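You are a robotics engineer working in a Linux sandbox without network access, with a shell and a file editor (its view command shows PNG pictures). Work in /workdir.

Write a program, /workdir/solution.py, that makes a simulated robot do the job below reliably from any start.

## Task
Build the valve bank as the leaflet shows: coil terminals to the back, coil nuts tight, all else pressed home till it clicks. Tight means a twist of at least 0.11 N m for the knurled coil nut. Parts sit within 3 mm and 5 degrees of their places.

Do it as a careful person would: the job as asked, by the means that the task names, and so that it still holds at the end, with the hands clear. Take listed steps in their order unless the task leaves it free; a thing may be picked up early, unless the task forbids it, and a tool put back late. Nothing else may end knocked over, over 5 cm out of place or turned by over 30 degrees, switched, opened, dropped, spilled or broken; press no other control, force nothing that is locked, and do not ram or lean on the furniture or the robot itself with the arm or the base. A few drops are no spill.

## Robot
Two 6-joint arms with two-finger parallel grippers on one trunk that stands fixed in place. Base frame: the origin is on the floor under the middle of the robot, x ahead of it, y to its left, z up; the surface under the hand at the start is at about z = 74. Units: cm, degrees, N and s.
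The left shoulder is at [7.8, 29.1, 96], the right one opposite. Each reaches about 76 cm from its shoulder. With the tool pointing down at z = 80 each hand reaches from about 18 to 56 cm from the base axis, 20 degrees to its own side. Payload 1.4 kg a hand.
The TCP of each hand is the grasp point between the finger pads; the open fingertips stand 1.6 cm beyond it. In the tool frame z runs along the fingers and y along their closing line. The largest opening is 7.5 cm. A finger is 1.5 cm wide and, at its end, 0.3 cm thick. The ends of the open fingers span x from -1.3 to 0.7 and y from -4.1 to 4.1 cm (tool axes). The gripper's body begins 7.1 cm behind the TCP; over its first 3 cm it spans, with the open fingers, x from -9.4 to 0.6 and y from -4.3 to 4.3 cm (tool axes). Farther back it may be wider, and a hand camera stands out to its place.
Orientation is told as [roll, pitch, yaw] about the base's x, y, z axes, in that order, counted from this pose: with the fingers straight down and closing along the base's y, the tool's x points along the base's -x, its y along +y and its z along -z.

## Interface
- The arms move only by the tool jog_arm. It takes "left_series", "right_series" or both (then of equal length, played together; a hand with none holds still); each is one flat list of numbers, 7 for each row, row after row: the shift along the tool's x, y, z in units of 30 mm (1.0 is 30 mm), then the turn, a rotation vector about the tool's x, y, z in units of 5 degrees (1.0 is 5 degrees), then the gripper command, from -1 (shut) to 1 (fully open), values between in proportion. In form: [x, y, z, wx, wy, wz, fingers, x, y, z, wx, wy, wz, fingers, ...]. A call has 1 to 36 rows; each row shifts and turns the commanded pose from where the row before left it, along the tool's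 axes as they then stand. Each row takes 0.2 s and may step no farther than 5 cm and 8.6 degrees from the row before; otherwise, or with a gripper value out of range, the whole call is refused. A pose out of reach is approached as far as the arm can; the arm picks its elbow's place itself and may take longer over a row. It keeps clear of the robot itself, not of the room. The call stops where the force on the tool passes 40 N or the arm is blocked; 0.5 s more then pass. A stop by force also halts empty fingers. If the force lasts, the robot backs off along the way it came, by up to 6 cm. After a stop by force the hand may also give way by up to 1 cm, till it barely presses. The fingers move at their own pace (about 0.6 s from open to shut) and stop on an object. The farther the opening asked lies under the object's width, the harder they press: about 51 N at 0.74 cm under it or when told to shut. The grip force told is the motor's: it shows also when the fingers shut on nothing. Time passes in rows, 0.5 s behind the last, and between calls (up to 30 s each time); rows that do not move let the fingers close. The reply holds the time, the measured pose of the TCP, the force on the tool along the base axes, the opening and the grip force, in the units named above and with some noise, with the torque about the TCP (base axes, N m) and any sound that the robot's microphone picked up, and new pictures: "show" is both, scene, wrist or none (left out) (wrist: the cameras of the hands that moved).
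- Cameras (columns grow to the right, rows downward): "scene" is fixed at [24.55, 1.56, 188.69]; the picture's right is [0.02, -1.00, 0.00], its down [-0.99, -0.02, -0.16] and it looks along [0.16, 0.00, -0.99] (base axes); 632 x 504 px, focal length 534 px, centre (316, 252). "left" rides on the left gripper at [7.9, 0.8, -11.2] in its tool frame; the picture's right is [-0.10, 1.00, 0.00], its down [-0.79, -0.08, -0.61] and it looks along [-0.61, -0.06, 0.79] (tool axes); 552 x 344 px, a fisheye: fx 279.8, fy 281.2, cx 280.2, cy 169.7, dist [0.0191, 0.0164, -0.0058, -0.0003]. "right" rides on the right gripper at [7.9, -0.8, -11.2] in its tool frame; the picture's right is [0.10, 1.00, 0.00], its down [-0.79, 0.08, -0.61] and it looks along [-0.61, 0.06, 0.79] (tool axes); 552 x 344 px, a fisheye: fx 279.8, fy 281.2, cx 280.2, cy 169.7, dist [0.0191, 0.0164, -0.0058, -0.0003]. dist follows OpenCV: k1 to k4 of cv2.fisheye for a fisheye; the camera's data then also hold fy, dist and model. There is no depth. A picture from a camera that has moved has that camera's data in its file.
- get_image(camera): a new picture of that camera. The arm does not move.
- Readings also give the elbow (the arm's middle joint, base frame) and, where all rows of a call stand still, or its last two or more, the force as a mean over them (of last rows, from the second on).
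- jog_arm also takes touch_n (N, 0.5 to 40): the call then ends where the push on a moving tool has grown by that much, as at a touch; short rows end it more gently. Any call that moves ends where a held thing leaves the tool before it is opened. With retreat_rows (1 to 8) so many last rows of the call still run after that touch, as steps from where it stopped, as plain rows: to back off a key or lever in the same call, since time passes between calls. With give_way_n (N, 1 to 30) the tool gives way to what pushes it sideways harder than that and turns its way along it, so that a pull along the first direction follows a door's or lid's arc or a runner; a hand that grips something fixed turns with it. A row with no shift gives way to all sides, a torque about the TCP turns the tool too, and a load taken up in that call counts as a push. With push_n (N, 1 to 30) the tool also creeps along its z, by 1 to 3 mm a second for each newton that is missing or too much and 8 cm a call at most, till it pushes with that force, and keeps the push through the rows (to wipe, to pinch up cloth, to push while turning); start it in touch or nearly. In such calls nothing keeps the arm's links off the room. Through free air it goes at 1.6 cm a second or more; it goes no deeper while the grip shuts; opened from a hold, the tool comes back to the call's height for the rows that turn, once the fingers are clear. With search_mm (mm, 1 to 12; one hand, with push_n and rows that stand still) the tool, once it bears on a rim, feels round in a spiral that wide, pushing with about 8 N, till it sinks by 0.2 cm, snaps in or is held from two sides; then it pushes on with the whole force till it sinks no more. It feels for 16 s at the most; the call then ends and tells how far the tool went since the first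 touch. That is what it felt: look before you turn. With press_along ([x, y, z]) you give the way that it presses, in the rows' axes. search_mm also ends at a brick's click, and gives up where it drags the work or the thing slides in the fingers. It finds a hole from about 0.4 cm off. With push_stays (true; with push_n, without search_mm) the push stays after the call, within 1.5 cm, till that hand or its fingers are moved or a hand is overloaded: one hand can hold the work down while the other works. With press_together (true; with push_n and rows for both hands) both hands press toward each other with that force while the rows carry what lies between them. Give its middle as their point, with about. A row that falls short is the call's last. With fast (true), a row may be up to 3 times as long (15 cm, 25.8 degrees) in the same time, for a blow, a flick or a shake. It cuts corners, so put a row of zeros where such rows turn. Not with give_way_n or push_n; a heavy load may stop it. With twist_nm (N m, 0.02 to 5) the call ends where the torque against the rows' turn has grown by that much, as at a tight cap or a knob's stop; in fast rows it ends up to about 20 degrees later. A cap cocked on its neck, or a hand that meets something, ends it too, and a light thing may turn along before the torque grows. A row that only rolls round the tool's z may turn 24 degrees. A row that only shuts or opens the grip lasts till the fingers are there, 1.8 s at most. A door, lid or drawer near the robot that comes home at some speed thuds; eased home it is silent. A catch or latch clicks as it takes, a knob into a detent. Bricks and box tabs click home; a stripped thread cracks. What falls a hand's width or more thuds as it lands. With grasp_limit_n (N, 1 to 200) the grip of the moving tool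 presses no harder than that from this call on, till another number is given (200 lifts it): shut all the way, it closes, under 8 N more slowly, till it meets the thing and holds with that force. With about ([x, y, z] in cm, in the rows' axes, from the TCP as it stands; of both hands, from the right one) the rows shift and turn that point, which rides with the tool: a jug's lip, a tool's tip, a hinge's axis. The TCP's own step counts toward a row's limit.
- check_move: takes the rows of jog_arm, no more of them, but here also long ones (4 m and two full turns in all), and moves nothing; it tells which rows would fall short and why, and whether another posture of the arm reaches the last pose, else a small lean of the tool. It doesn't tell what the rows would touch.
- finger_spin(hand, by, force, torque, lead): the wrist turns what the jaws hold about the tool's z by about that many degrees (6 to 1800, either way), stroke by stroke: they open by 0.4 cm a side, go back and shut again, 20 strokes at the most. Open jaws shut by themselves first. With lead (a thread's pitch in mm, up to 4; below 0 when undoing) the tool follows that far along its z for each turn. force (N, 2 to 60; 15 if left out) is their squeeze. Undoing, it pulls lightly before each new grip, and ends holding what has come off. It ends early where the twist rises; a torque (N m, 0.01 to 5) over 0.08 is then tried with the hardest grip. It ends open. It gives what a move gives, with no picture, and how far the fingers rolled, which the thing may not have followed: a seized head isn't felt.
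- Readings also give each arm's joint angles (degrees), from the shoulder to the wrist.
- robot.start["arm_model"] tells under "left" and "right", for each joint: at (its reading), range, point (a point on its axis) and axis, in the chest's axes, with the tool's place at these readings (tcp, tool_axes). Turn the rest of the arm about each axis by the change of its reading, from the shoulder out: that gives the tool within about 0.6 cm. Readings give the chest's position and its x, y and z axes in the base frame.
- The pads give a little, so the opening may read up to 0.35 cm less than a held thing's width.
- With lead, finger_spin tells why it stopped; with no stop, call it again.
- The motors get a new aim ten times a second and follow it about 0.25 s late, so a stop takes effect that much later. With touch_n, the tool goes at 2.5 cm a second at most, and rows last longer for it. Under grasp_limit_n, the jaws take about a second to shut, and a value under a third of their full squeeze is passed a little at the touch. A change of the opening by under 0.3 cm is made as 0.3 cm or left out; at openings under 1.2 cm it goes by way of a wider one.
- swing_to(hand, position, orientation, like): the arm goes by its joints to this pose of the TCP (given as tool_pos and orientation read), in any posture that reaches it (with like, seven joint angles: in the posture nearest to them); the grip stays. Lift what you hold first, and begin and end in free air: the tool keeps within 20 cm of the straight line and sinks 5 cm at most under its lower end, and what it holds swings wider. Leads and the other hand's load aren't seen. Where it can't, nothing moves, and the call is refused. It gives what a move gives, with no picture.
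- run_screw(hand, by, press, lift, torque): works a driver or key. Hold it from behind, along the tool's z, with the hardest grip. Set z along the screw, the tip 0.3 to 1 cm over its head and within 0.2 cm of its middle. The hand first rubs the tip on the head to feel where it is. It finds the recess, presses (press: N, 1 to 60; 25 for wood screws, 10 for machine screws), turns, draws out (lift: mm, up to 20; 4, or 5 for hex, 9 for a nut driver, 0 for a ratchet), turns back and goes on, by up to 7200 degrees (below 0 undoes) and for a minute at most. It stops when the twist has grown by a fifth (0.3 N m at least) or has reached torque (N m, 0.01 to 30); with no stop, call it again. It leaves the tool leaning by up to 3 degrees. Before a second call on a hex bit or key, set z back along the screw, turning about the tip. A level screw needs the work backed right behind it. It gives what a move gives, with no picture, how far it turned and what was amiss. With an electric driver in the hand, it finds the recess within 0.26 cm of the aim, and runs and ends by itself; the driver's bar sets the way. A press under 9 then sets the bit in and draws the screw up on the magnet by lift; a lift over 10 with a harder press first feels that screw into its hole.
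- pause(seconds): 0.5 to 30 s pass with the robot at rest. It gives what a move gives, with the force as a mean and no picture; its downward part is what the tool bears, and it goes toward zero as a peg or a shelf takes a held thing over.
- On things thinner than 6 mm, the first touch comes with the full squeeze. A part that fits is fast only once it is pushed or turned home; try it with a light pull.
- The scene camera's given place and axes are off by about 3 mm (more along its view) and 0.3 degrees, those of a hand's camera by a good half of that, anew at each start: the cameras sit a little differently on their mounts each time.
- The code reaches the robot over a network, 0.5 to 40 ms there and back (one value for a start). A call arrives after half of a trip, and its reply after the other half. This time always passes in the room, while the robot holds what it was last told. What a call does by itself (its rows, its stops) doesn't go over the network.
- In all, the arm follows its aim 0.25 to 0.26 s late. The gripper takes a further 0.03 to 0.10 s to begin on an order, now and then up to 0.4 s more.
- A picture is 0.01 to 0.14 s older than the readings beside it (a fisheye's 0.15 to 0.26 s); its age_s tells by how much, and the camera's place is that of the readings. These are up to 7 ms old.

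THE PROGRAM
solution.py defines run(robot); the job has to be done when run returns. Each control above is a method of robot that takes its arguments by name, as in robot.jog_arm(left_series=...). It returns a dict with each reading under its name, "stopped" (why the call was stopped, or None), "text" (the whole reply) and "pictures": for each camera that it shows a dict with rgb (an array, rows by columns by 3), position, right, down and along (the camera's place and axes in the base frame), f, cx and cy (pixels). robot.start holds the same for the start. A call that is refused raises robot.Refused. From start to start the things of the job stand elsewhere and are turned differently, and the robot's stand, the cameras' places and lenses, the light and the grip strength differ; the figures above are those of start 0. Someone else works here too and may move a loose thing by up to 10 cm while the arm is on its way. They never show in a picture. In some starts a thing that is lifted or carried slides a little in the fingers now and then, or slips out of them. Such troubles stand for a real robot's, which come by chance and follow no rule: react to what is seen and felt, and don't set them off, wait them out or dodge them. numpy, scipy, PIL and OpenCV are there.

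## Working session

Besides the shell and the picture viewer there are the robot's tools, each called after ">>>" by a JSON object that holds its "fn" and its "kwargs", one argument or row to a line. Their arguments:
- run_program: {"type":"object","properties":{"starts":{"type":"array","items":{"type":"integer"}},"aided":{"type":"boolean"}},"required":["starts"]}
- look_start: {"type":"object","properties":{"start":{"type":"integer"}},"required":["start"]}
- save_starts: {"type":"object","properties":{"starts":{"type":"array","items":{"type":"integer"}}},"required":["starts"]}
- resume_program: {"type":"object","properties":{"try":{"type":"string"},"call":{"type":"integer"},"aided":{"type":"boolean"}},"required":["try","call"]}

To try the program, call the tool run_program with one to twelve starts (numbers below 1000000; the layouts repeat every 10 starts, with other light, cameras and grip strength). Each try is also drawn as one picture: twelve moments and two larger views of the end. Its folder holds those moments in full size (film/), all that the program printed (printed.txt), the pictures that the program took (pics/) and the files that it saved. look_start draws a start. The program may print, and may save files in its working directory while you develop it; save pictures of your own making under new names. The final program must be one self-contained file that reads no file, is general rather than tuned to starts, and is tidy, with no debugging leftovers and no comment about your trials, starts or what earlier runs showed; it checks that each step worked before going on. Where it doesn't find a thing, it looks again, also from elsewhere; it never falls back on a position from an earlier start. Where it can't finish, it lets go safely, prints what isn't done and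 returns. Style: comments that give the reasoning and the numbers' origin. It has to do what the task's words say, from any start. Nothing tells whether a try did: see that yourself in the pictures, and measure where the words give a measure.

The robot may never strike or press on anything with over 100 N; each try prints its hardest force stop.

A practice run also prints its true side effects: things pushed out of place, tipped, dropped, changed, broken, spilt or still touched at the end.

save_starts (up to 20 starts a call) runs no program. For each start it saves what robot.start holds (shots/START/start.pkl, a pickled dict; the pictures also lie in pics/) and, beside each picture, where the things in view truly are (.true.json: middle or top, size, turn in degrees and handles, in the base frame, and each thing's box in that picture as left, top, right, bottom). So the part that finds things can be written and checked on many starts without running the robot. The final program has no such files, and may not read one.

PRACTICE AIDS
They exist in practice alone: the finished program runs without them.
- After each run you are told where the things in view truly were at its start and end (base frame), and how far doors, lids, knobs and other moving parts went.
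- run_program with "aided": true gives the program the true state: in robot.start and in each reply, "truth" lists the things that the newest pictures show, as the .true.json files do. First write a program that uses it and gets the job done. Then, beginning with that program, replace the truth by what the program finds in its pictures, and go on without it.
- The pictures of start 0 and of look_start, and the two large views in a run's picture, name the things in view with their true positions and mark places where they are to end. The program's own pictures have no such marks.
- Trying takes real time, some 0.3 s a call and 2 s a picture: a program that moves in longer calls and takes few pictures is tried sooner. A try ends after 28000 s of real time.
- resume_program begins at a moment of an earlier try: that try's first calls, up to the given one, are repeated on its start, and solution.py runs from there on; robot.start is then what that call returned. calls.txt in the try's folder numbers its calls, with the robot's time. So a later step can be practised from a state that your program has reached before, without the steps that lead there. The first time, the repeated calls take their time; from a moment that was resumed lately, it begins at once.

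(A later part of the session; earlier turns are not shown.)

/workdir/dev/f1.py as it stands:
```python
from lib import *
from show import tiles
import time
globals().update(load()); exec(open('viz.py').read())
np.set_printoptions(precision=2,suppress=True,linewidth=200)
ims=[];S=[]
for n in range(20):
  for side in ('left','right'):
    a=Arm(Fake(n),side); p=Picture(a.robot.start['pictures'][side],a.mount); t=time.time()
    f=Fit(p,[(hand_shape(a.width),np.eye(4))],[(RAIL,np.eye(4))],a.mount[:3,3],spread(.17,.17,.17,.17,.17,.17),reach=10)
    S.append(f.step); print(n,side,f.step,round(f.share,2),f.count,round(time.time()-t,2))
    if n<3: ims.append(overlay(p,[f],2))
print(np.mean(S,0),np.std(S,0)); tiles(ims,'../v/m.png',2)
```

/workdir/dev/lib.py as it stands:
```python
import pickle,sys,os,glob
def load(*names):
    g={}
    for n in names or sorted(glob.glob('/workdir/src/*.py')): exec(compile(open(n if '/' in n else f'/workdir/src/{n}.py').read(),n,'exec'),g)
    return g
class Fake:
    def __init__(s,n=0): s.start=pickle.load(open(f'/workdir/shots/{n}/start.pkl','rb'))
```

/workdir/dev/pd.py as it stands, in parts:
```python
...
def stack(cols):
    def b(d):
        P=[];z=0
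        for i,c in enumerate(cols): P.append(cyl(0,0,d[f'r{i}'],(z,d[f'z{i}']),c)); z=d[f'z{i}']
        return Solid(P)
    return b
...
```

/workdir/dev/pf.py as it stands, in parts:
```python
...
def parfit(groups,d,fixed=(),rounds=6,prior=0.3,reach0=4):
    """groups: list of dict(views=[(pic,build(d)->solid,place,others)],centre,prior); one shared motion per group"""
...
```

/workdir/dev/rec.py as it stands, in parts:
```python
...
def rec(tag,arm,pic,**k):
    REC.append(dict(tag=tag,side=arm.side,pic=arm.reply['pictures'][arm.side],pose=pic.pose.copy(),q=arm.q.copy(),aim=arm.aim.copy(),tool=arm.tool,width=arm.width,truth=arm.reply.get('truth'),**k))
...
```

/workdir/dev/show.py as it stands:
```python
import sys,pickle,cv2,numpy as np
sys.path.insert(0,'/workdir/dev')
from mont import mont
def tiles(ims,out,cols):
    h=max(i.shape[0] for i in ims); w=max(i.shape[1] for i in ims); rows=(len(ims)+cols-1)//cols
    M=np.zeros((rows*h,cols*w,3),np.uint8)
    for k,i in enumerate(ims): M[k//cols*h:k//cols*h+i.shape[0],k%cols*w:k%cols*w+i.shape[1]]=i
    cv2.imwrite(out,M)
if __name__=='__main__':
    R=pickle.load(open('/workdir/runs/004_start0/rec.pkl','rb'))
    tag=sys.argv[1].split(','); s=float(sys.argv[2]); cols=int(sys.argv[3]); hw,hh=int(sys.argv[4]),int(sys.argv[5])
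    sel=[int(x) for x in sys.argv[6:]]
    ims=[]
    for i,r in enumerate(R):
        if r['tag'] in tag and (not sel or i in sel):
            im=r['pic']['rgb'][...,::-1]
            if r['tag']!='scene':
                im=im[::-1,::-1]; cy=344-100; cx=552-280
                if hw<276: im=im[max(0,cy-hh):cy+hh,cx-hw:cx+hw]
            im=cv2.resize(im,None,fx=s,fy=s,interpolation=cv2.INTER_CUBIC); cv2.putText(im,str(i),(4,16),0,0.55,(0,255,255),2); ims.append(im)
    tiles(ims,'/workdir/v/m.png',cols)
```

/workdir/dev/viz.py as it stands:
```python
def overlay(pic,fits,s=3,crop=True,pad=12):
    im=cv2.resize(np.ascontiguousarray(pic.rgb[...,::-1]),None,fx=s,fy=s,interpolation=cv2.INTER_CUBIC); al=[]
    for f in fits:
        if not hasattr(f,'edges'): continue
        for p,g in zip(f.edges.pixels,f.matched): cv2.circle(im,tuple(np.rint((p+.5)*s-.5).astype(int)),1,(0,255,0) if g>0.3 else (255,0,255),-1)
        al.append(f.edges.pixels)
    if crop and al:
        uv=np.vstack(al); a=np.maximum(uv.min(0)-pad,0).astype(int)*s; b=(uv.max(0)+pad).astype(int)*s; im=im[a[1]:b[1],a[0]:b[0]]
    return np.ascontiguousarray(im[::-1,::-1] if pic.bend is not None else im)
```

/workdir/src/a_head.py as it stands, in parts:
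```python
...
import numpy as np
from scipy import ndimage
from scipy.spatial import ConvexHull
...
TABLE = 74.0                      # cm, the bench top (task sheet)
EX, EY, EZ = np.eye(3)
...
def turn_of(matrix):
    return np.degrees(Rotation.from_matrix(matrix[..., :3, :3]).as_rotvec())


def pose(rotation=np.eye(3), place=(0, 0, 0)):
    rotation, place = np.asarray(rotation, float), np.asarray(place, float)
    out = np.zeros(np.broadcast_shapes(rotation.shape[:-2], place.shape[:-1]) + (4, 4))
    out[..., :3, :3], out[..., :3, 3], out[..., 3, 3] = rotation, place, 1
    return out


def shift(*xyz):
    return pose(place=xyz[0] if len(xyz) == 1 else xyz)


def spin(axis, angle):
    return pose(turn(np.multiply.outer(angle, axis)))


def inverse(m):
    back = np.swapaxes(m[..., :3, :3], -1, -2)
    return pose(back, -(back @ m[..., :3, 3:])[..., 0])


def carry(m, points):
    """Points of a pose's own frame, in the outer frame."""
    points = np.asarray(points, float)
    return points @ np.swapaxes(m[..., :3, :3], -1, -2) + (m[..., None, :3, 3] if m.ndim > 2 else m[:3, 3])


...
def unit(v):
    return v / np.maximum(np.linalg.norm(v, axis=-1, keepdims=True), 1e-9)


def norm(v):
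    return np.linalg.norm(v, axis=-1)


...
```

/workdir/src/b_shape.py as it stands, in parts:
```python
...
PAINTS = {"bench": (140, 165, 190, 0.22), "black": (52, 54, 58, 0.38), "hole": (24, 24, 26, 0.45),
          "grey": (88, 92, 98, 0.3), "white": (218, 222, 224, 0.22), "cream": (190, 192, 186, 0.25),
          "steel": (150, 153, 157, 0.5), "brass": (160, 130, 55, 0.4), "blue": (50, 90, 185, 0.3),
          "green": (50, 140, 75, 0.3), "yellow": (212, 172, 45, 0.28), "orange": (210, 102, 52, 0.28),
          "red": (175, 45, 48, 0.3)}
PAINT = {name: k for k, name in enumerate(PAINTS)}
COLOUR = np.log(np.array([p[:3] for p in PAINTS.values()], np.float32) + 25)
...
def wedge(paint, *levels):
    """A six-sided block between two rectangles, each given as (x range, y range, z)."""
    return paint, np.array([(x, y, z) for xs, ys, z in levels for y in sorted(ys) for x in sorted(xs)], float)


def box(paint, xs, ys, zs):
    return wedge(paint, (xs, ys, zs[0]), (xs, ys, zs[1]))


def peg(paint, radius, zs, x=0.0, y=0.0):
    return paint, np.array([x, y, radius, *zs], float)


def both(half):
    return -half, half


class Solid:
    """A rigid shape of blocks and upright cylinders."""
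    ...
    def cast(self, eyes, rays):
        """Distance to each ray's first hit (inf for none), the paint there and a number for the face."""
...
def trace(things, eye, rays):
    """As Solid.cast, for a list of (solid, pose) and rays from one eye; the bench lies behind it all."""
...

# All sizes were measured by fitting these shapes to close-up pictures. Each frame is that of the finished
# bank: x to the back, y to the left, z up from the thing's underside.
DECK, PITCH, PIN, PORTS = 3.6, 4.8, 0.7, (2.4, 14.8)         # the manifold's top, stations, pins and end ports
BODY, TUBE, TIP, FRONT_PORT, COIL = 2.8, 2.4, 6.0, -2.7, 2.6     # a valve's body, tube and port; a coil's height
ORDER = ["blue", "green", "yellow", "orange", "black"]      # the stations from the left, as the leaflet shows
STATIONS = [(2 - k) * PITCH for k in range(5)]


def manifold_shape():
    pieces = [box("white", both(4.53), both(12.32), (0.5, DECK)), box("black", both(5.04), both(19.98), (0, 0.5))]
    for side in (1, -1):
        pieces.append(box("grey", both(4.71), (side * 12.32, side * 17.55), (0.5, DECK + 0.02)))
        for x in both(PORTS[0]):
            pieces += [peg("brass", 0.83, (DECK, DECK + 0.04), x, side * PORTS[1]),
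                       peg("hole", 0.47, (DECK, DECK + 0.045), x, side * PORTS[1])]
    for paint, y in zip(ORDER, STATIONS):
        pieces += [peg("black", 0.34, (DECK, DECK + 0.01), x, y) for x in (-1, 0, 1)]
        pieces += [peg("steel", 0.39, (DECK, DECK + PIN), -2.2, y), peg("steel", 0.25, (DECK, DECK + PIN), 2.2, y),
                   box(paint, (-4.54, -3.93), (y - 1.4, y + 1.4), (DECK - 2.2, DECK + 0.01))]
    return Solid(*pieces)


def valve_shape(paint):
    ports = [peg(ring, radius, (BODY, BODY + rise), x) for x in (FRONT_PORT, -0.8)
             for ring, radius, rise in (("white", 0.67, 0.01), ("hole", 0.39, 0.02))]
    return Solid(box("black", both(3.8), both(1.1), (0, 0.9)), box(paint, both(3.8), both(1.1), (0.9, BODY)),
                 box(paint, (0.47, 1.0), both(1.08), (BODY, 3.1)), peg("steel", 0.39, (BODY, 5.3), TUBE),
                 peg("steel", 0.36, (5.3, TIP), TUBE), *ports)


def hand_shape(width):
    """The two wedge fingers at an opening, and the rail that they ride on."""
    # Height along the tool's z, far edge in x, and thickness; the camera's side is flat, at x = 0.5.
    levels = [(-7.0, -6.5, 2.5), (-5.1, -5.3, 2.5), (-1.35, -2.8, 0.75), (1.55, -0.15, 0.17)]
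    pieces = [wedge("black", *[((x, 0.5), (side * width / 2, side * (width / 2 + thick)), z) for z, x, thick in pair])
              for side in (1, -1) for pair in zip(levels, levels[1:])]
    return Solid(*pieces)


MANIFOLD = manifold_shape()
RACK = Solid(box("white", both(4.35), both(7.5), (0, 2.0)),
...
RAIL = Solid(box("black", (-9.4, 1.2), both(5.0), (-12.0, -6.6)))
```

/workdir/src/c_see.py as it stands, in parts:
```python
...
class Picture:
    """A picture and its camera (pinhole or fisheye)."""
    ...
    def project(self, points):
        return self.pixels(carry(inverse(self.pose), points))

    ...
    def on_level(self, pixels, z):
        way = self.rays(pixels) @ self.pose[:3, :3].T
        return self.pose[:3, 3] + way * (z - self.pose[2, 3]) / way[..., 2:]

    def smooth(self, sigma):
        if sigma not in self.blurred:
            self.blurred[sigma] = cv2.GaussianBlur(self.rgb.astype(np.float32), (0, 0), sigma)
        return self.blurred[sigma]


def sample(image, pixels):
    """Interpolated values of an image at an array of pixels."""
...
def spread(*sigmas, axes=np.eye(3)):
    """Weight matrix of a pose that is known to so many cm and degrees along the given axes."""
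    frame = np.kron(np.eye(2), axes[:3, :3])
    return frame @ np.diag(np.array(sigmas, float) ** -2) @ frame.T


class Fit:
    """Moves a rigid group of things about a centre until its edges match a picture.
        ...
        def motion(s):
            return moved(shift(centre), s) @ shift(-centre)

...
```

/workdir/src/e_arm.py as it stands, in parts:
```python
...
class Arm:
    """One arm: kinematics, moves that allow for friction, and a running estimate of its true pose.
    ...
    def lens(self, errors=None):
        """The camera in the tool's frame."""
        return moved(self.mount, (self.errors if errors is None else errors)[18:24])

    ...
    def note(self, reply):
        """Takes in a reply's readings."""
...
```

View /workdir/v/m.png

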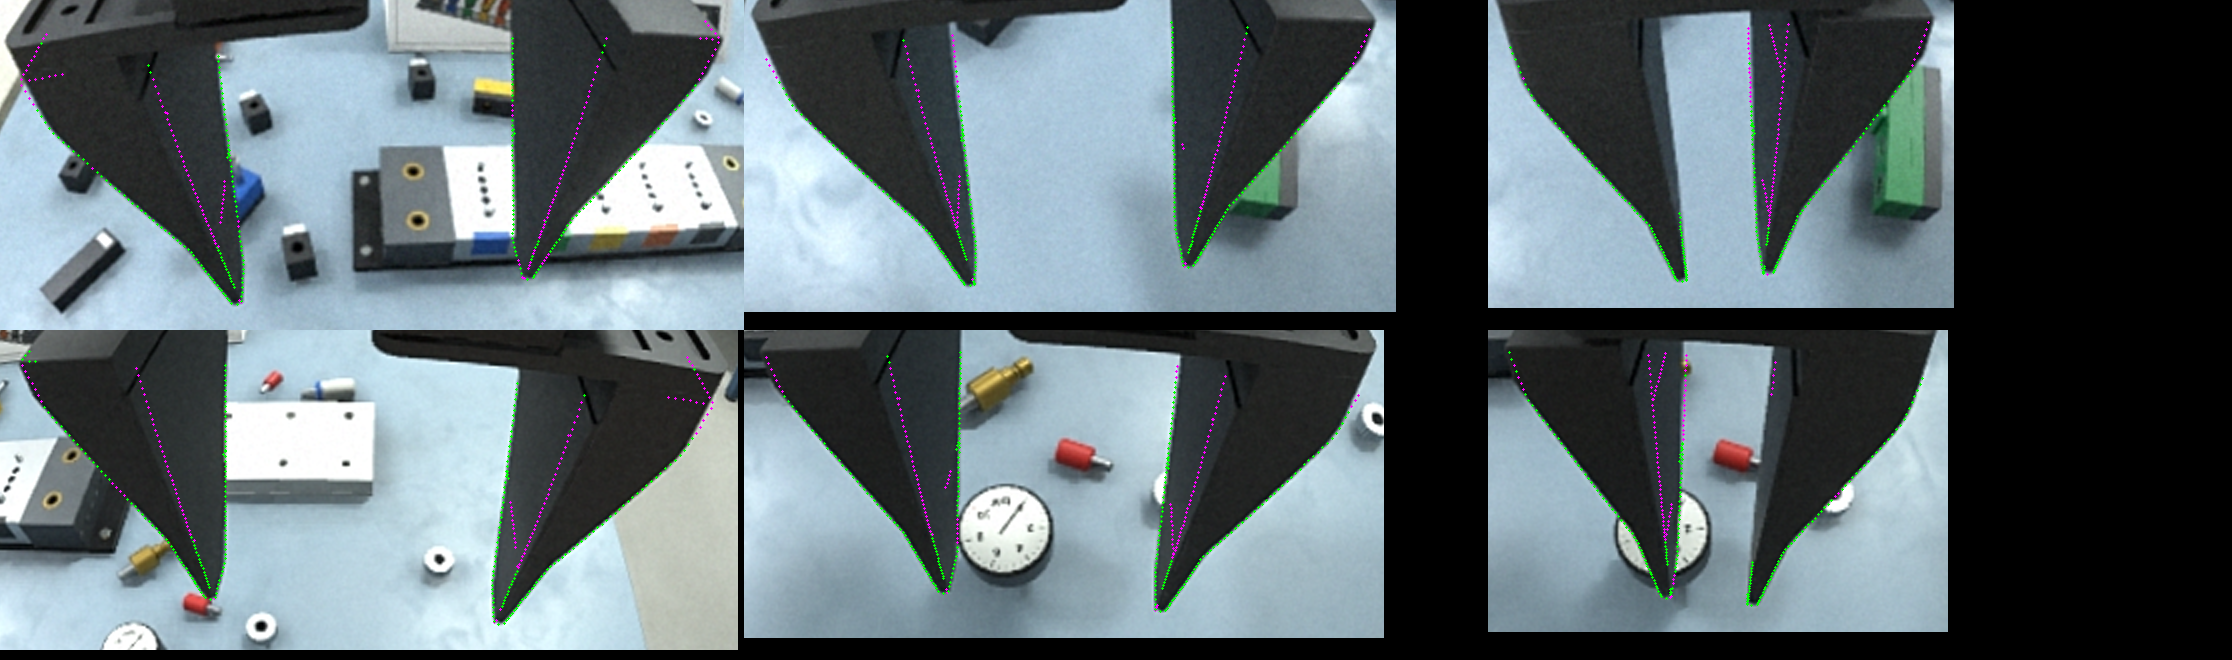

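```bash
cd /workdir; python3 - <<'E'
s=open('src/b_shape.py').read()
s=s.replace("levels = [(-7.0, -6.5, 2.5), (-5.1, -5.3, 2.5), (-1.35, -2.8, 0.75), (1.55, -0.15, 0.17)]","levels = [(-6.3, -6.0, 2.4), (-5.11, -4.87, 2.3), (-1.1, -2.52, 0.67), (1.46, -0.63, 0.245)]").replace("(x, 0.5), (side","(x, 0.63), (side").replace("at x = 0.5","at x = 0.63")
open('src/b_shape.py','w').write(s)
E
cd dev; python3 f1.py | tail -1; cat > f3.py <<'E'
from lib import *
from show import tiles
import time
globals().update(load()); exec(open('viz.py').read()); exec(open('pf.py').read())
np.set_printoptions(precision=2,suppress=True,linewidth=200)
def b(d):
    g=type('o',(),d); D=3.6
    pieces = [box("white", both(g.wx), both(g.ly), (g.fl, D)), box("black", both(g.px), both(g.py), (g.bot, g.fl))]
    for side in (1, -1):
        pieces.append(box("grey", both(g.ex), (side * g.ly, side * g.ey), (g.fl, D + g.eh)))
        for x in both(g.rx): pieces += [peg("brass", g.rr, (D+g.eh, D+g.eh + 0.01), x, side * g.ry), peg("hole", g.rh, (D+g.eh, D+g.eh + 0.015), x, side * g.ry)]
    for paint, y in zip(ORDER, STATIONS):
        pieces += [peg("black", g.hr, (D, D + 0.01), x*g.hp+g.h0, y) for x in (-1, 0, 1)]
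        pieces += [peg("steel", g.fr, (D, D + g.fh), g.fx, y), peg("steel", g.br, (D, D + g.bh), g.bx, y), box(paint, (-g.wx-.01, g.ld), (y - g.lw, y + g.lw), (D - g.lh, D + 0.01))]
    return Solid(*pieces)
d=dict(wx=4.53,ly=12.32,fl=.5,bot=0,px=5.04,py=19.98,ex=4.71,ey=17.55,eh=.02,rx=2.4,ry=14.8,rr=.83,rh=.47,hr=.34,hp=1,h0=0,fr=.39,fh=.8,fx=-2.25,br=.25,bh=.7,bx=2.2,ld=-3.93,lw=1.4,lh=2.2)
REC=pickle.load(open('../runs/004_start0/rec.pkl','rb')); L=pickle.load(open('../runs/003_start0/log.pkl','rb'))
A={s:Arm(Fake(),s) for s in ('left','right')}
A['left'].errors[:6]=np.array([-0.36,-1.08,1.53,1.99,-0.59,3.61])*A['left'].signs;A['right'].errors[:6]=np.array([-0.28,-0.41,-0.03,2.04,-0.86,2.46])*A['right'].signs
W=shift(48.1,-2.5,73.7); G=[]; S=b(d); pics=[]
for i in range(36,41): r=REC[i]; pics.append((Picture(r['pic'],r['pose']),r['tool']))
for l in [l for l in L if l['tag']=='rand'][::2]:
    a=A[l['side']]; a.note(l['reply']); a.aim=a.q; pics.append((Picture(l['reply']['pictures'][a.side],a.tool@a.lens()),a.tool))
for p,tool in pics:
    O=[(hand_shape(7.49),tool),(RAIL,tool)]; t=time.time()
    f=Fit(p,[(S,W)],O,p.pose[:3,3],spread(2,2,2,3,3,3),reach=44,spacing=6); print(f.step,round(f.share,2),f.count,round(time.time()-t,2))
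    if f.share>0.4: G+=[dict(views=[(p,b,f.motion@W,O)],centre=p.pose[:3,3],prior=spread(2,2,2,3,3,3))]*1
d=parfit(G,d,rounds=6)
ims=[]
for g in G[:6]:
    p,_,M,O=g['views'][0]; f=Fit(p,[(b(d),M)],O,g['centre'],g['prior'],reach=4); ims.append(overlay(p,[f],2,crop=False)[200:])
tiles(ims,'../v/m.png',2)
E
python3 f3.py
```

```text
[ 0.04  0.01 -0.04  0.01 -0.03 -0.01] [0.15 0.13 0.19 0.05 0.03 0.04]
[ 0.55 -0.18 -0.08  0.4  -0.08  0.37] 0.64 1322 0.8
[ 0.45 -0.06 -0.11  0.42  0.68 -0.11] 0.74 961 0.39
[ 0.46 -0.29 -0.03  0.16 -0.04  0.33] 0.7 1108 0.51
[ 0.44 -0.03 -0.09  0.23  0.58 -0.27] 0.7 904 0.34
[ 0.48  0.09 -0.28  0.08  0.74  0.07] 0.75 685 0.3
[-1.45  0.58  0.06  0.36 -0.56 -0.41] 0.83 513 0.26
[-0.92  0.43  0.09  0.23 -0.01  0.75] 0.78 907 0.54
[-1.47  0.57 -0.19  0.09 -1.15 -0.47] 0.8 544 0.25
[-1.01  0.52 -0.02 -0.25 -0.38 -0.59] 0.8 714 0.39
[-1.43  0.59 -0.14  0.03 -1.17 -0.42] 0.85 499 0.35
[-1.48  0.42  0.01  0.34 -0.24  0.23] 0.76 520 0.24
[-0.56  0.37  0.24 -0.04 -0.41  0.38] 0.77 584 0.27
[-0.45  0.26  0.41  0.45  0.48  0.48] 0.69 824 0.38
[-0.47  0.61  0.15  0.16  0.4   0.82] 0.85 528 0.24
[-0.72  0.55  0.21  0.41  0.49 -0.28] 0.78 905 0.39
[-1.54  0.57  0.01  0.3  -1.27 -0.53] 0.9 398 0.22
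[-0.44  0.25  0.16  0.74  0.11  0.52] 0.76 474 0.21
[-0.51  0.62  0.26  1.18  0.17  0.5 ] 0.72 705 0.26
[-0.56  0.44  0.09  0.24 -0.17  0.76] 0.81 673 0.46
[-0.83  0.5   0.11 -0.16  0.05 -0.62] 0.76 700 0.3
[-0.79  0.37 -0.68  0.04 -0.69  0.29] 0.65 682 0.37
[-1.4   0.45  0.29  0.15  1.03  1.03] 0.76 853 0.33
[-1.1   0.77  0.12 -0.05  0.2   0.08] 0.64 958 0.51
[-1.05  0.66  0.43  0.63  0.58  0.04] 0.74 702 0.48
[-1.37  0.58 -0.23  0.34  0.06  0.71] 0.71 805 0.5
[-1.61  0.55  0.08 -0.55 -0.78  0.59] 0.8 401 0.24
[-1.12  0.53  0.33 -0.14  0.91  0.82] 0.76 836 0.57
[-1.37  0.16  0.13  0.3  -0.39  0.77] 0.77 672 0.42
[-1.12  0.65  0.2  -0.18  0.18  0.95] 0.75 579 0.3
[-1.05  0.41  0.28 -0.25  0.6   1.  ] 0.84 447 0.24
[-1.54  0.74  0.26  0.45 -0.88  0.72] 0.74 338 0.2
[-1.28  0.27  0.38 -0.53 -0.23  0.79] 0.79 507 0.27
[-1.08  0.75  0.4   0.09  0.51  0.12] 0.69 927 0.54
[-0.88  0.62  0.39  0.67  0.12  0.92] 0.75 687 0.53
[-1.11  0.46  0.32 -0.28  0.22  0.79] 0.76 807 0.55
4.0 0.759 0.144
3.3 0.852 0.064
2.6 0.859 0.016
2 0.861 0.011
2 0.86 0.009
2 0.863 0.009
wx=4.545, ly=12.322, fl=0.599, bot=0.237, px=5.009, py=19.928, ex=4.728, ey=17.543, eh=0.024, rx=2.380, ry=14.772, rr=0.824, rh=0.507, hr=0.340, hp=0.997, h0=-0.056, fr=0.397, fh=0.804, fx=-2.339, br=0.246, bh=0.655, bx=2.045, ld=-3.948, lw=1.405, lh=2.215
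```

View /workdir/v/m.png

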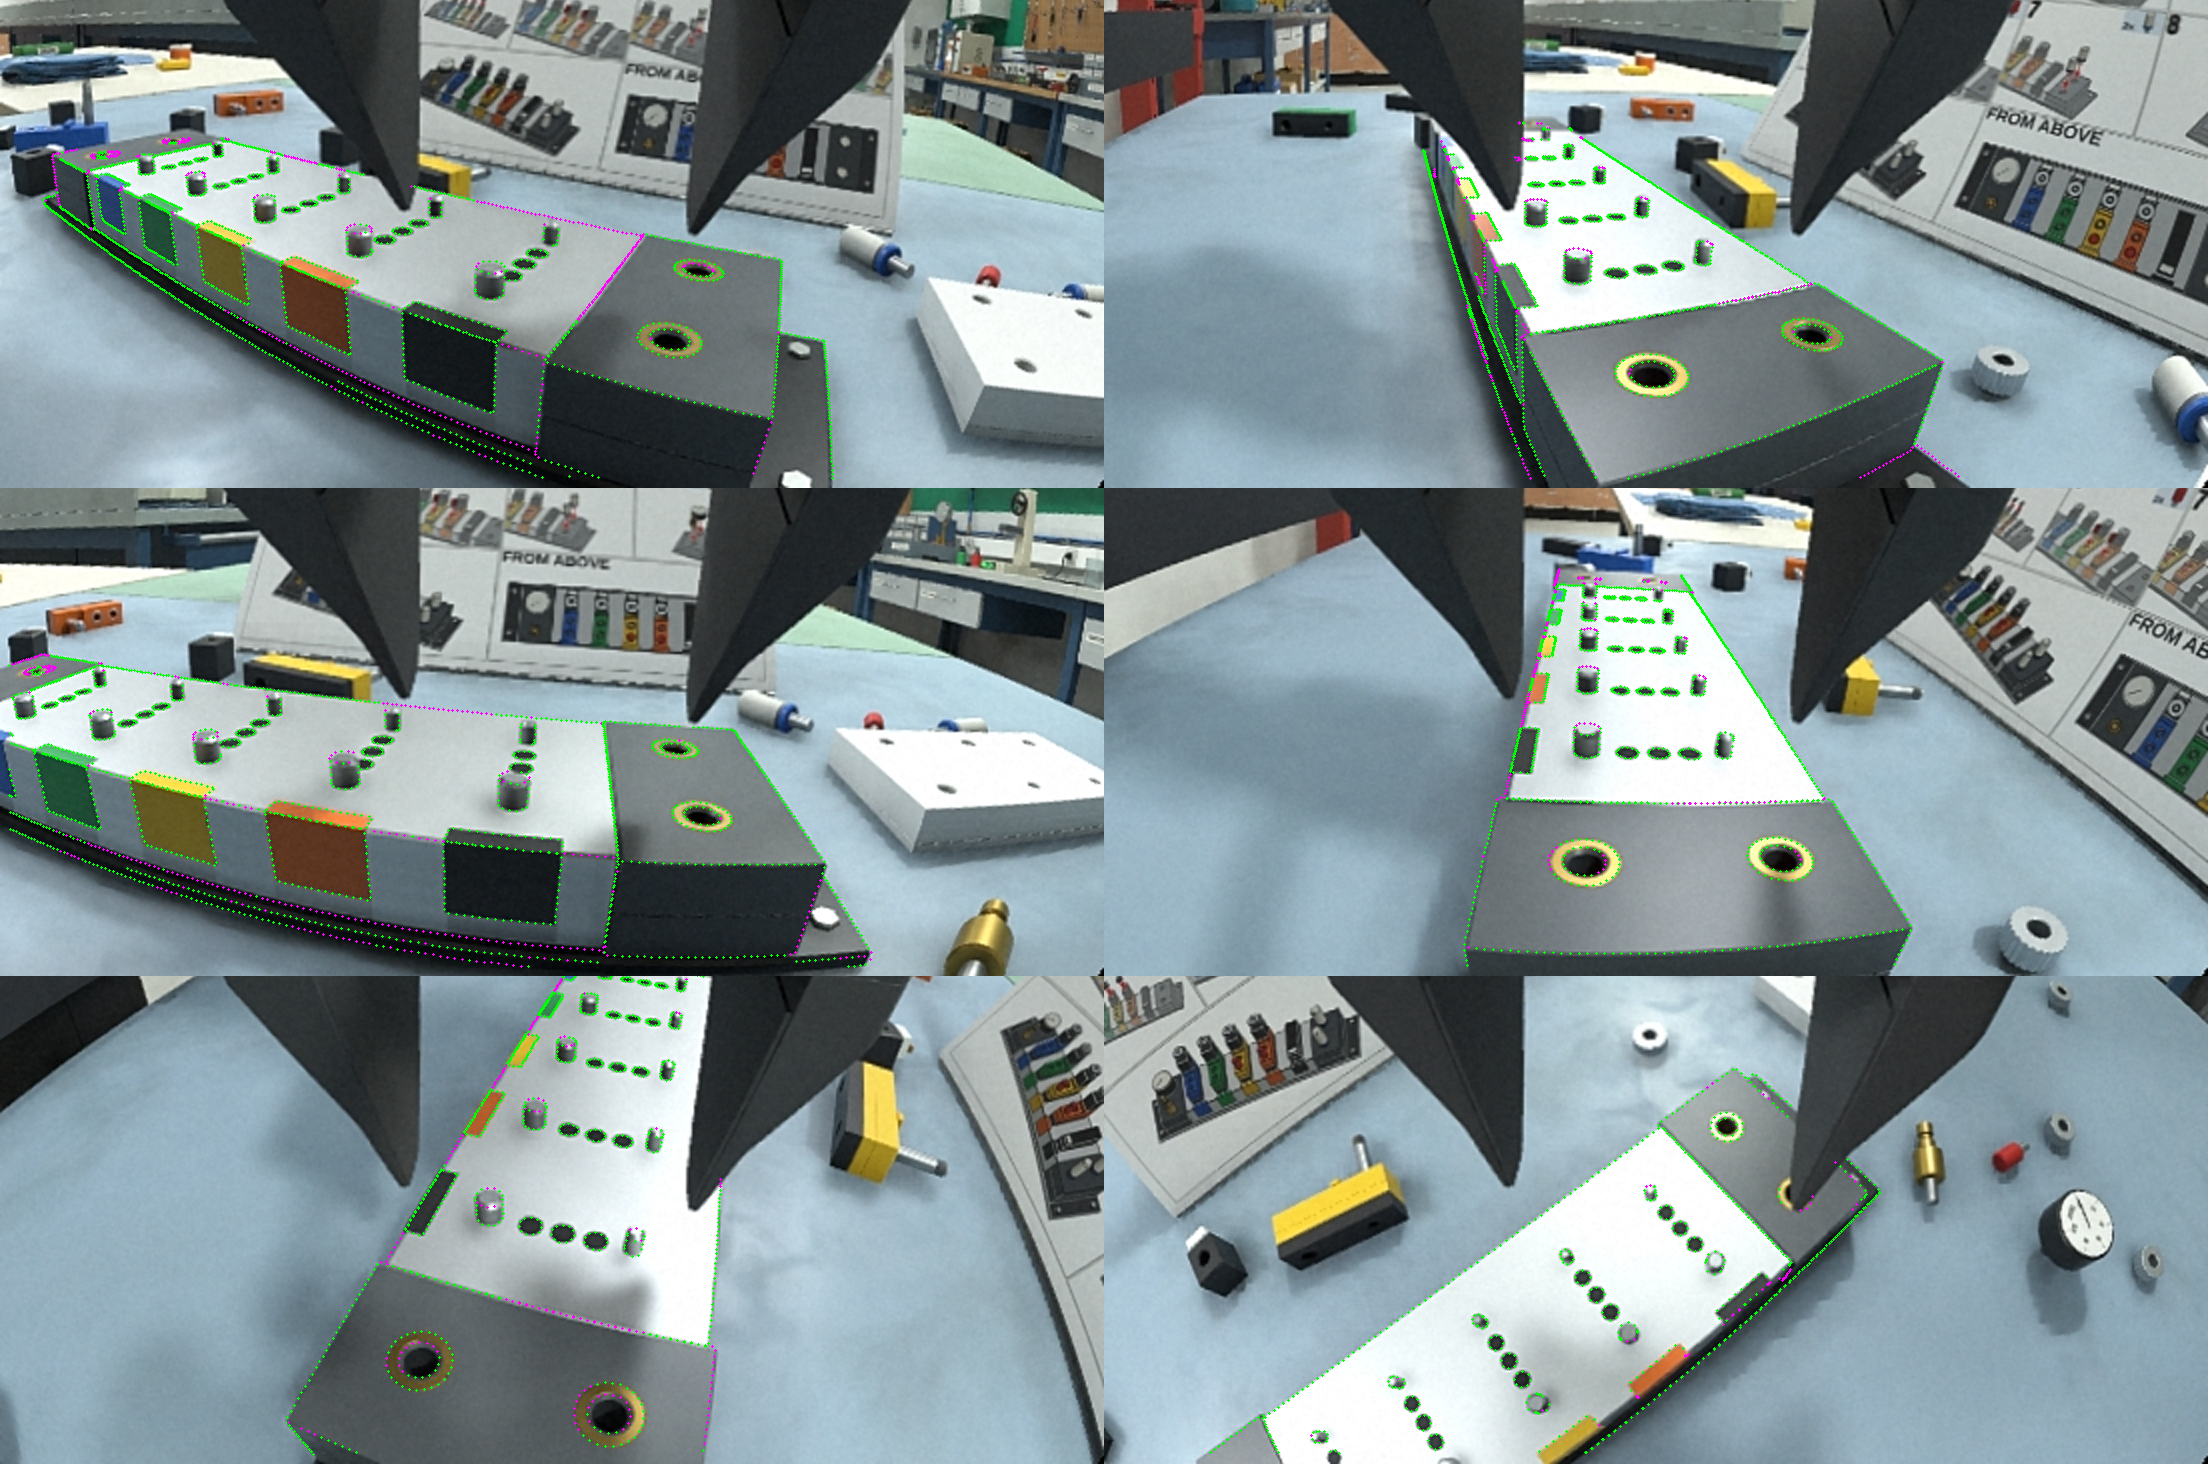

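```bash
cd /workdir; python3 - <<'E'
s=open('src/b_shape.py').read()
s=s[:s.index("# All sizes were measured")]+'''# All sizes were measured by fitting these shapes to close-up pictures. Each frame is that of the finished
# bank: x to the back, y to the left, z up from the thing's underside.
DECK, PIN, END_PORT = 3.4, 0.8, (2.38, 14.78)                # the manifold's top, its pins, its end ports
BODY, TUBE, TIP, FRONT_PORT = 2.8, 2.4, 6.0, -2.7            # a valve's top, its tube's place and tip, its port
COIL, NUT = 2.6, 1.2                                         # heights
COLOURS = ["blue", "green", "yellow", "orange", "black"]     # the stations from the left, as the leaflet shows
STATIONS = [9.6, 4.8, 0.0, -4.8, -9.6]


def manifold_shape():
    pieces = [box("white", both(4.54), both(12.32), (0.4, DECK)), box("black", both(5.01), both(19.93), (0, 0.4))]
    for side in (1, -1):
        pieces.append(box("grey", both(4.73), (side * 12.32, side * 17.54), (0.4, DECK + 0.02)))
        for x in both(END_PORT[0]):
            pieces += [peg("brass", 0.82, (DECK, DECK + 0.03), x, side * END_PORT[1]),
                       peg("hole", 0.5, (DECK, DECK + 0.035), x, side * END_PORT[1])]
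    for paint, y in zip(COLOURS, STATIONS):
        pieces += [peg("black", 0.34, (DECK, DECK + 0.01), x - 0.05, y) for x in (-1, 0, 1)]
        pieces += [peg("steel", 0.4, (DECK, DECK + PIN), -2.34, y), peg("steel", 0.25, (DECK, DECK + 0.66), 2.05, y),
                   box(paint, (-4.55, -3.95), (y - 1.4, y + 1.4), (DECK - 2.21, DECK + 0.01))]
    return Solid(*pieces)


def valve_shape(paint):
    ports = [peg(ring, radius, (BODY, BODY + rise), x) for x in (FRONT_PORT, -0.8)
             for ring, radius, rise in (("white", 0.67, 0.01), ("hole", 0.39, 0.02))]
    return Solid(box("black", both(3.8), both(1.1), (0, 0.9)), box(paint, both(3.8), both(1.1), (0.9, BODY)),
                 box(paint, (0.47, 1.0), both(1.08), (BODY, 3.1)), peg("steel", 0.39, (BODY, 5.3), TUBE),
                 peg("steel", 0.36, (5.3, TIP), TUBE), *ports)


def turned_shape(*steps):
    """A stack of cylinders, each given as paint, radius and the height of its top."""
    return Solid(*[peg(paint, radius, (low, high)) for (paint, radius, high), low in zip(steps, [0] + [s[2] for s in steps])])


def finger_shape(width):
    """The two wedge fingers at an opening, in the tool's frame."""
    # Place along z, the far edge's x, and the thickness; the camera's side is flat, at x = 0.63.
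    levels = [(-6.3, -6.0, 2.4), (-5.11, -4.87, 2.3), (-1.1, -2.52, 0.67), (1.46, -0.63, 0.245)]
    return Solid(*[wedge("black", *[((x, 0.63), (side * width / 2, side * (width / 2 + thick)), z) for z, x, thick in pair])
                   for side in (1, -1) for pair in zip(levels, levels[1:])])


RAIL = Solid(box("black", (-9.4, 1.2), both(5.0), (-12.0, -6.3)))


class Kind:
    """A kind of thing: its shape, and its poses at rest, each with its middle over the origin.

    downs are the ways, in its own frame, that may point down; the first few (usual) are the common ones.
    """

    def __init__(self, name, solid, downs=(-EZ,), usual=1, round_=False):
        self.name, self.solid, self.usual, self.round = name, solid, usual, round_
        self.rests = []
        for down in unit(np.array(downs, float)):
            axis = np.cross(EZ, down) if abs(down[2]) < 0.999 else EX
            rest = spin(unit(axis), np.degrees(np.arccos(-down[2])))
            middle, low = carry(rest, solid.middle), carry(rest, solid.points)[:, 2].min()
            self.rests.append(shift(-middle[0], -middle[1], -low) @ rest)


MANIFOLD = Kind("manifold", manifold_shape())
RACK = Kind("rack", Solid(box("white", both(4.35), both(7.5), (0, 2.0)),
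                          *[peg("grey", 0.4, (2.0, 2.01), x, y) for x in both(2.68) for y in (-5.25, 0, 5.25)]))
LEAFLET = Kind("leaflet", Solid(wedge("cream", ((0, 0.4), both(21.0), 0), ((12.5, 12.9), both(21.0), 27.0))))
VALVES = [Kind(c + " valve", valve_shape(c), [-EZ, EY, -EY, EX, -EX, (-3.2, 0, 5.85)], 3) for c in COLOURS[:4]]
PLATE = Kind("plate", Solid(box("black", both(3.8), both(1.1), (0, 1.78)), box("white", (-3.45, -2.62), both(0.81), (1.78, 1.79))),
             [-EZ, EY, -EY, EZ, EX, -EX])
COILS = Kind("coil", Solid(box("black", both(1.3), both(1.07), (0.03, 2.55)), peg("hole", 0.47, (2.55, 2.56)),
                           peg("hole", 0.47, (0.02, 0.03)), box("white", (1.3, 2.08), both(0.76), (0.8, 2.54)),
                           *[box("brass", (2.08, 2.68), (y - 0.05, y + 0.05), (1.35, 1.87)) for y in both(0.4)]),
             [-EZ, EY, -EY, EZ, -EX])
NUTS = Kind("nut", Solid(peg("steel", 1.0, (0, NUT)), peg("hole", 0.41, (-0.01, NUT + 0.01))), [-EZ, EX], round_=True)
STOPPERS = Kind("stopper", turned_shape(("steel", 0.28, 1.08), ("red", 0.63, 2.8)), [EX, EZ, -EZ], round_=True)
SILENCERS = Kind("silencer", turned_shape(("steel", 0.39, 1.25), ("blue", 0.84, 1.76), ("cream", 0.86, 4.6)), [EX, EZ, -EZ], round_=True)
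NIPPLE = Kind("nipple", turned_shape(("steel", 0.39, 1.3), ("brass", 0.85, 3.05), ("brass", 0.51, 3.75), ("brass", 0.38, 4.15),
                                     ("brass", 0.47, 4.85)), [EX, -EZ], round_=True)
GAUGE = Kind("gauge", turned_shape(("steel", 0.39, 2.25), ("black", 1.95, 4.17), ("white", 1.78, 4.18)),
             [-EZ, (2.25, 0, -1.56), EX, EZ], 2, round_=True)
KINDS = VALVES + [PLATE, COILS, NUTS, STOPPERS, SILENCERS, NIPPLE, GAUGE]
'''
open('src/b_shape.py','w').write(s)
E
sed -i 's/hand_shape/finger_shape/' dev/f1.py dev/f2.py dev/f3.py
sed -i 's/^from scipy import ndimage/from scipy import fft, ndimage/' src/a_head.py
cat >> src/c_see.py <<'E'


def lattice(centre, half, pitch):
    """Level grid of points, rows along x, reaching at least half cm each way."""
    steps = np.arange(-int(half / pitch), int(half / pitch) + 1) * pitch
    return np.stack(np.meshgrid(steps, steps, [0.0], indexing="ij"), axis=-1)[:, :, 0] + centre


def tone(logs):
    """Brightness, and two colour differences that shade hardly changes."""
    return logs.mean(axis=-1), np.stack([logs[..., 0] - logs[..., 1], logs[..., 2] - logs[..., 1]], axis=-1)


class Finder:
    """Finds things that rest on the bench by the colours that a picture shows against the known ones."""

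    def __init__(self, picture, known, bench):
        self.picture, self.known, self.bench, self.eye = picture, known, bench, picture.pose[:3, 3]
        # The bare bench serves as the grey card for this picture's exposure and colour cast.
        spots = picture.on_level(lattice([picture.centre[0], picture.centre[1], 0], 310, 10)[..., :2], TABLE).reshape(-1, 3)
        spots = spots[self.in_view(spots) & bench(spots)]
        spots = spots[np.isinf(trace(known, self.eye, unit(spots - self.eye))[0])]
        seen = sample(picture.smooth(1.0), picture.project(spots)) if len(spots) > 20 else [PAINTS["bench"][:3]]
        self.gain = np.float32(PAINTS["bench"][:3] / np.median(seen, axis=0))

    def in_view(self, points):
        pixels = self.picture.project(points)
        return ((pixels > 1) & (pixels < np.array(self.picture.rgb.shape[1::-1]) - 2)).all(axis=-1)

    def evidence(self, points, top):
        """Log odds, for each paint, that a point shows it rather than what is known to lie there."""
        light, hue = tone(np.log(sample(self.picture.smooth(0.5), self.picture.project(points)) * self.gain + 25))
        likely = []
        for (*_, gloss), mean_light, mean_hue in zip(PAINTS.values(), *tone(COLOUR)):
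            # Shade and sheen wash a colour out, but hardly shift it sideways.
            way = unit(mean_hue + 1e-4)
            along, across = 0.04 + 0.16 * norm(mean_hue), 0.03 + 0.06 * norm(mean_hue)
            far = (((light - mean_light) / gloss) ** 2 + ((hue - mean_hue) @ way / along) ** 2
                   + ((hue - mean_hue) @ (way[::-1] * [1, -1]) / across) ** 2)
            likely.append((1 + far / 6) ** -4.5 / (gloss * along * across) + 2.0)
        likely, rays = np.array(likely, np.float32), unit(points - self.eye)
        far, paint, _ = [a.reshape(light.shape) for a in trace(self.known, self.eye, rays.reshape(-1, 3))]
        behind = np.take_along_axis(likely, paint[None], axis=0)[0]
        behind = np.where(np.isinf(far), behind, np.maximum(behind, 0.5 * likely.max(axis=0)))
        likely[0] = behind
        odds = np.log(likely / (0.9 * behind + 0.1 * likely[1:].mean(axis=0)))
        hidden = np.isfinite(far) & (self.eye[2] + np.minimum(far, 999) * rays[..., 2] > top)
        foot = self.eye + rays * ((TABLE - self.eye[2]) / rays[..., 2:])
        return np.clip(odds, -3, 4) * (self.in_view(points) & ~hidden & self.bench(foot))

    def search(self, kind, around, reach, rests=None, yaws=None):
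        """The best pose within reach of a spot, with its score (log odds times cm²) and that score per cm²."""
        solid, best = kind.solid, (-np.inf, 0.0, None)
        pitch = solid.radius ** 0.7 / 7.5
        for k in range(len(kind.rests)) if rests is None else rests:
            rest = kind.rests[k]
            height = carry(rest, solid.points)[:, 2].max()
            centre = np.array([around[0], around[1], TABLE + height / 2])
            tries = np.arange(0, 360, 7.5 if solid.radius > 2.5 else 15) if yaws is None else yaws
            poses = shift(around[0], around[1], TABLE) @ spin(EZ, np.array(tries[:1] if kind.round and abs(rest[2, 2]) > 0.99 else tries, float)) @ rest
            tips = carry(poses, solid.points[::7]) - self.eye
            half = min(np.abs(self.eye + tips * (centre[2] - self.eye[2]) / tips[..., 2:] - centre).max() + 3 * pitch, 3 * solid.radius)
            rays = unit(lattice(centre, half, pitch) - self.eye)
            size, back = len(rays), inverse(poses)
            far, paints, _ = solid.cast(np.repeat(carry(back, self.eye[None])[:, 0], size ** 2, axis=0),
                                        (rays.reshape(-1, 3) @ poses[:, :3, :3]).reshape(-1, 3))
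            inside, paints = np.isfinite(far).reshape(-1, size, size), paints.reshape(-1, size, size)
            paints = np.where(inside, paints, np.where(ndimage.maximum_filter(inside, (1, 5, 5)), 0, -1))
            used = np.unique(paints[paints >= 0])
            odds = self.evidence(lattice(centre, half + reach, pitch), TABLE + 0.8 * height)[used]
            shape, count = (fft.next_fast_len(odds.shape[1]),) * 2, odds.shape[1] - size + 1
            masks = (paints[:, None] == used[:, None, None]).astype(np.float32)
            scores = fft.irfft2((fft.rfft2(odds.astype(np.float32), shape) * fft.rfft2(masks, shape).conj()).sum(axis=1), shape)
            # An uncommon way of lying has to match clearly better than a common one.
            scores = scores[:, :count, :count] * pitch ** 2 * (1 if k < kind.usual or rests is not None else 0.85)
            yaw, i, j = np.unravel_index(scores.argmax(), scores.shape)
            if scores.max() > best[0]:
                offset = (np.array([i, j]) - (count - 1) / 2) * pitch
                best = scores.max(), scores.max() / max(inside[yaw].sum() * pitch ** 2, 1), shift(*offset, 0) @ poses[yaw]
        return best

    def candidates(self, kinds, centre, reach, most):
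        """Things of these kinds anywhere within reach, best first: (score, score per cm², pose, kind)."""
        points = lattice([centre[0], centre[1], TABLE + 1.2], reach, 0.3)
        odds, found = np.maximum(self.evidence(points, TABLE + 3), 0), []
        for kind in kinds:
            # Seeds are the spots richest in the kind's most telling paint.
            paint = [p for p in kind.solid.paints if norm(tone(COLOUR[p])[1]) > 0.3 and kind is not COILS] or [kind.solid.paints[0]]
            rich = ndimage.gaussian_filter(odds[PAINT["white"] if kind is GAUGE else paint[0]], kind.solid.radius / 1.2)
            peaks = np.argwhere((rich == ndimage.maximum_filter(rich, 5)) & (rich > 0.12))
            for i, j in sorted(peaks, key=lambda p: -rich[tuple(p)])[:most(kind)]:
                found.append((*self.search(kind, points[i, j], 1.0 + kind.solid.radius / 3), kind))
        return sorted(found, key=lambda f: -f[0])
E
cat > dev/s1.py <<'E'
from lib import *
from show import tiles
import time
globals().update(load()); exec(open('viz.py').read()); exec(open('pf.py').read())
np.set_printoptions(precision=2,suppress=True,linewidth=200)
def b(d): return Solid(wedge("cream", ((0, 0.4), both(d['w']), d['z']), ((d['x'], d['x']+.4), both(d['w']), d['h'])))
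G=[];ims=[]
for n in range(20):
    p=Picture(Fake(n).start['pictures']['scene']); t=time.time()
    F=Finder(p,[],lambda q:(np.abs(q[...,0]-52)<40)&(np.abs(q[...,1]+8)<52))
    sc,de,M=F.search(MANIFOLD,(50,-8),20,yaws=np.arange(-12,13,3))
    f=Fit(p,[(MANIFOLD.solid,M)],[],M[:3,3],spread(1,1,.01,.01,.01,3),reach=6); M=f.motion@M
    sr,dr,R=F.search(RACK,M[:2,3]+[5,-33],8,yaws=np.arange(-12,13,3))
    F.bench=lambda q:np.ones(q.shape[:-1],bool)
    sl,dl,L=F.search(LEAFLET,M[:2,3]+[26,0],12,yaws=np.arange(-9,10,3))
    g=Fit(p,[(LEAFLET.solid,L)],[],L[:3,3],spread(2,2,.01,.01,.01,3),reach=10); L=g.motion@L
    print(n,round(de,2),round(f.share,2),M[:3,3],turn_of(M)[2].round(1),'rack',round(dr,2),(R-M)[:2,3],turn_of(R)[2].round(),'leaf',round(dl,2),round(g.share,2),(L-M)[:2,3],turn_of(L)[2].round(),round(time.time()-t,1))
    G.append(dict(views=[(p,b,L,[])],centre=L[:3,3],prior=spread(2,2,.01,.01,.01,3)))
    if n in(0,3,13,16): ims.append(overlay(p,[f,g],1,crop=False))
parfit(G,dict(w=21,z=0,x=12.5,h=27),rounds=12,prior=3,reach0=10)
tiles(ims,'../v/m.png',2)
E
cd dev; python3 s1.py
```

```text
0 1.08 0.87 [48.11 -2.44 74.  ] -0.2 rack 2.01 [  5.61 -32.39] 0.0 leaf -0.47 0.29 [31.03 -7.01] 9.0 0.2
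1 0.85 0.78 [53.01 -1.79 74.  ] -0.1 rack 2.23 [  5.61 -32.39] 0.0 leaf -0.14 0.22 [32.05  1.41] -9.0 0.2
2 1.06 0.93 [48.12 -7.43 74.  ] 0.1 rack 1.59 [  5.61 -32.39] 0.0 leaf -0.7 0.3 [32.64 -0.28] -9.0 0.2
3 0.9 0.91 [48.34 -1.4  74.  ] 0.0 rack 1.34 [  5.61 -32.39] 0.0 leaf -1.1 0.15 [32.25 -3.5 ] 3.0 0.2
4 1.44 0.92 [48.25 -7.39 74.  ] 0.2 rack 2.86 [  5.61 -32.39] 0.0 leaf 0.65 0.39 [24.   -4.67] -1.0 0.2
5 1.22 0.93 [48.97 -7.73 74.  ] -0.1 rack 2.07 [  5.61 -33.  ] 0.0 leaf -0.26 0.27 [30.22 -1.69] -10.0 0.2
6 0.69 0.64 [ 49.   -16.99  74.  ] -0.1 rack 2.22 [  5.61 -32.39] 0.0 leaf -0.27 0.37 [32.21 -2.77] -0.0 0.2
7 1.49 0.91 [ 48.05 -16.93  74.  ] 0.0 rack 2.57 [  5.61 -32.39] 0.0 leaf -0.04 0.39 [31.74 -0.26] -9.0 0.2
8 0.73 0.89 [ 48.17 -17.26  74.  ] -0.0 rack 1.63 [  5.61 -32.39] 0.0 leaf -0.65 0.29 [30.5  -1.33] 4.0 0.2
9 1.32 0.88 [ 49.2  -17.14  74.  ] -0.1 rack 2.22 [  5.61 -32.39] 0.0 leaf -0.12 0.36 [31.61  0.3 ] -7.0 0.2
10 1.01 0.75 [48.53 -2.46 74.  ] -0.0 rack 1.71 [  5.61 -33.  ] 0.0 leaf -0.33 0.31 [30.94 -6.21] 9.0 0.2
11 1.72 0.9 [54.18 -2.25 74.  ] 0.3 rack 2.47 [  5.61 -33.  ] 0.0 leaf 0.7 0.6 [22.7 -5.6] 1.0 0.2
12 1.4 0.88 [48.44 -7.58 74.  ] 0.1 rack 2.22 [  6.22 -33.  ] 0.0 leaf -0.3 0.2 [31.66  1.62] -9.0 0.2
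13 1.43 0.51 [48.66 -1.49 74.  ] -0.1 rack 0.12 [  5.61 -33.  ] 0.0 leaf 0.47 0.39 [23.41  7.65] -2.0 0.2
14 1.26 0.53 [48.02 -7.45 74.  ] 2.8 rack 2.32 [  6.22 -32.39] 0.0 leaf 0.04 0.29 [31.99 -0.89] -9.0 0.2
15 1.06 0.92 [49.12 -7.25 74.  ] -0.1 rack 2.06 [  5.61 -32.39] 0.0 leaf -0.16 0.36 [31.69 -0.08] -7.0 0.2
16 0.45 0.23 [ 48.42 -15.97  74.  ] 2.0 rack 2.0 [  6.22 -33.  ] 0.0 leaf 0.13 0.18 [35.   -5.13] 10.0 0.2
17 0.5 0.35 [ 47.5  -18.36  74.  ] -2.7 rack 1.13 [  6.83 -33.  ] 0.0 leaf -1.11 0.3 [32.24 -3.54] 0.0 0.2
18 0.8 0.88 [ 48.17 -15.96  74.  ] 0.1 rack 1.56 [  5.61 -32.39] 0.0 leaf -0.35 0.25 [33.15  2.03] -9.0 0.2
19 0.74 0.61 [ 49.34 -17.5   74.  ] -0.4 rack 2.61 [  5.61 -32.39] 0.0 leaf -0.37 0.29 [31.73 -5.06] -4.0 0.2
10.0 0.259 2.087
9.3 0.272 0.657
8.6 0.26 0.105
7.9 0.255 0.072
7.2 0.267 0.229
6.5 0.281 0.313
5.800000000000001 0.284 0.393
5.1000000000000005 0.292 0.415
4.4 0.299 0.418
3.7 0.312 0.288
3.0 0.323 0.267
2.3000000000000007 0.328 0.228
w=20.924(±0.10), z=-0.226(±0.60), x=12.577(±0.19), h=26.784(±0.49)
```

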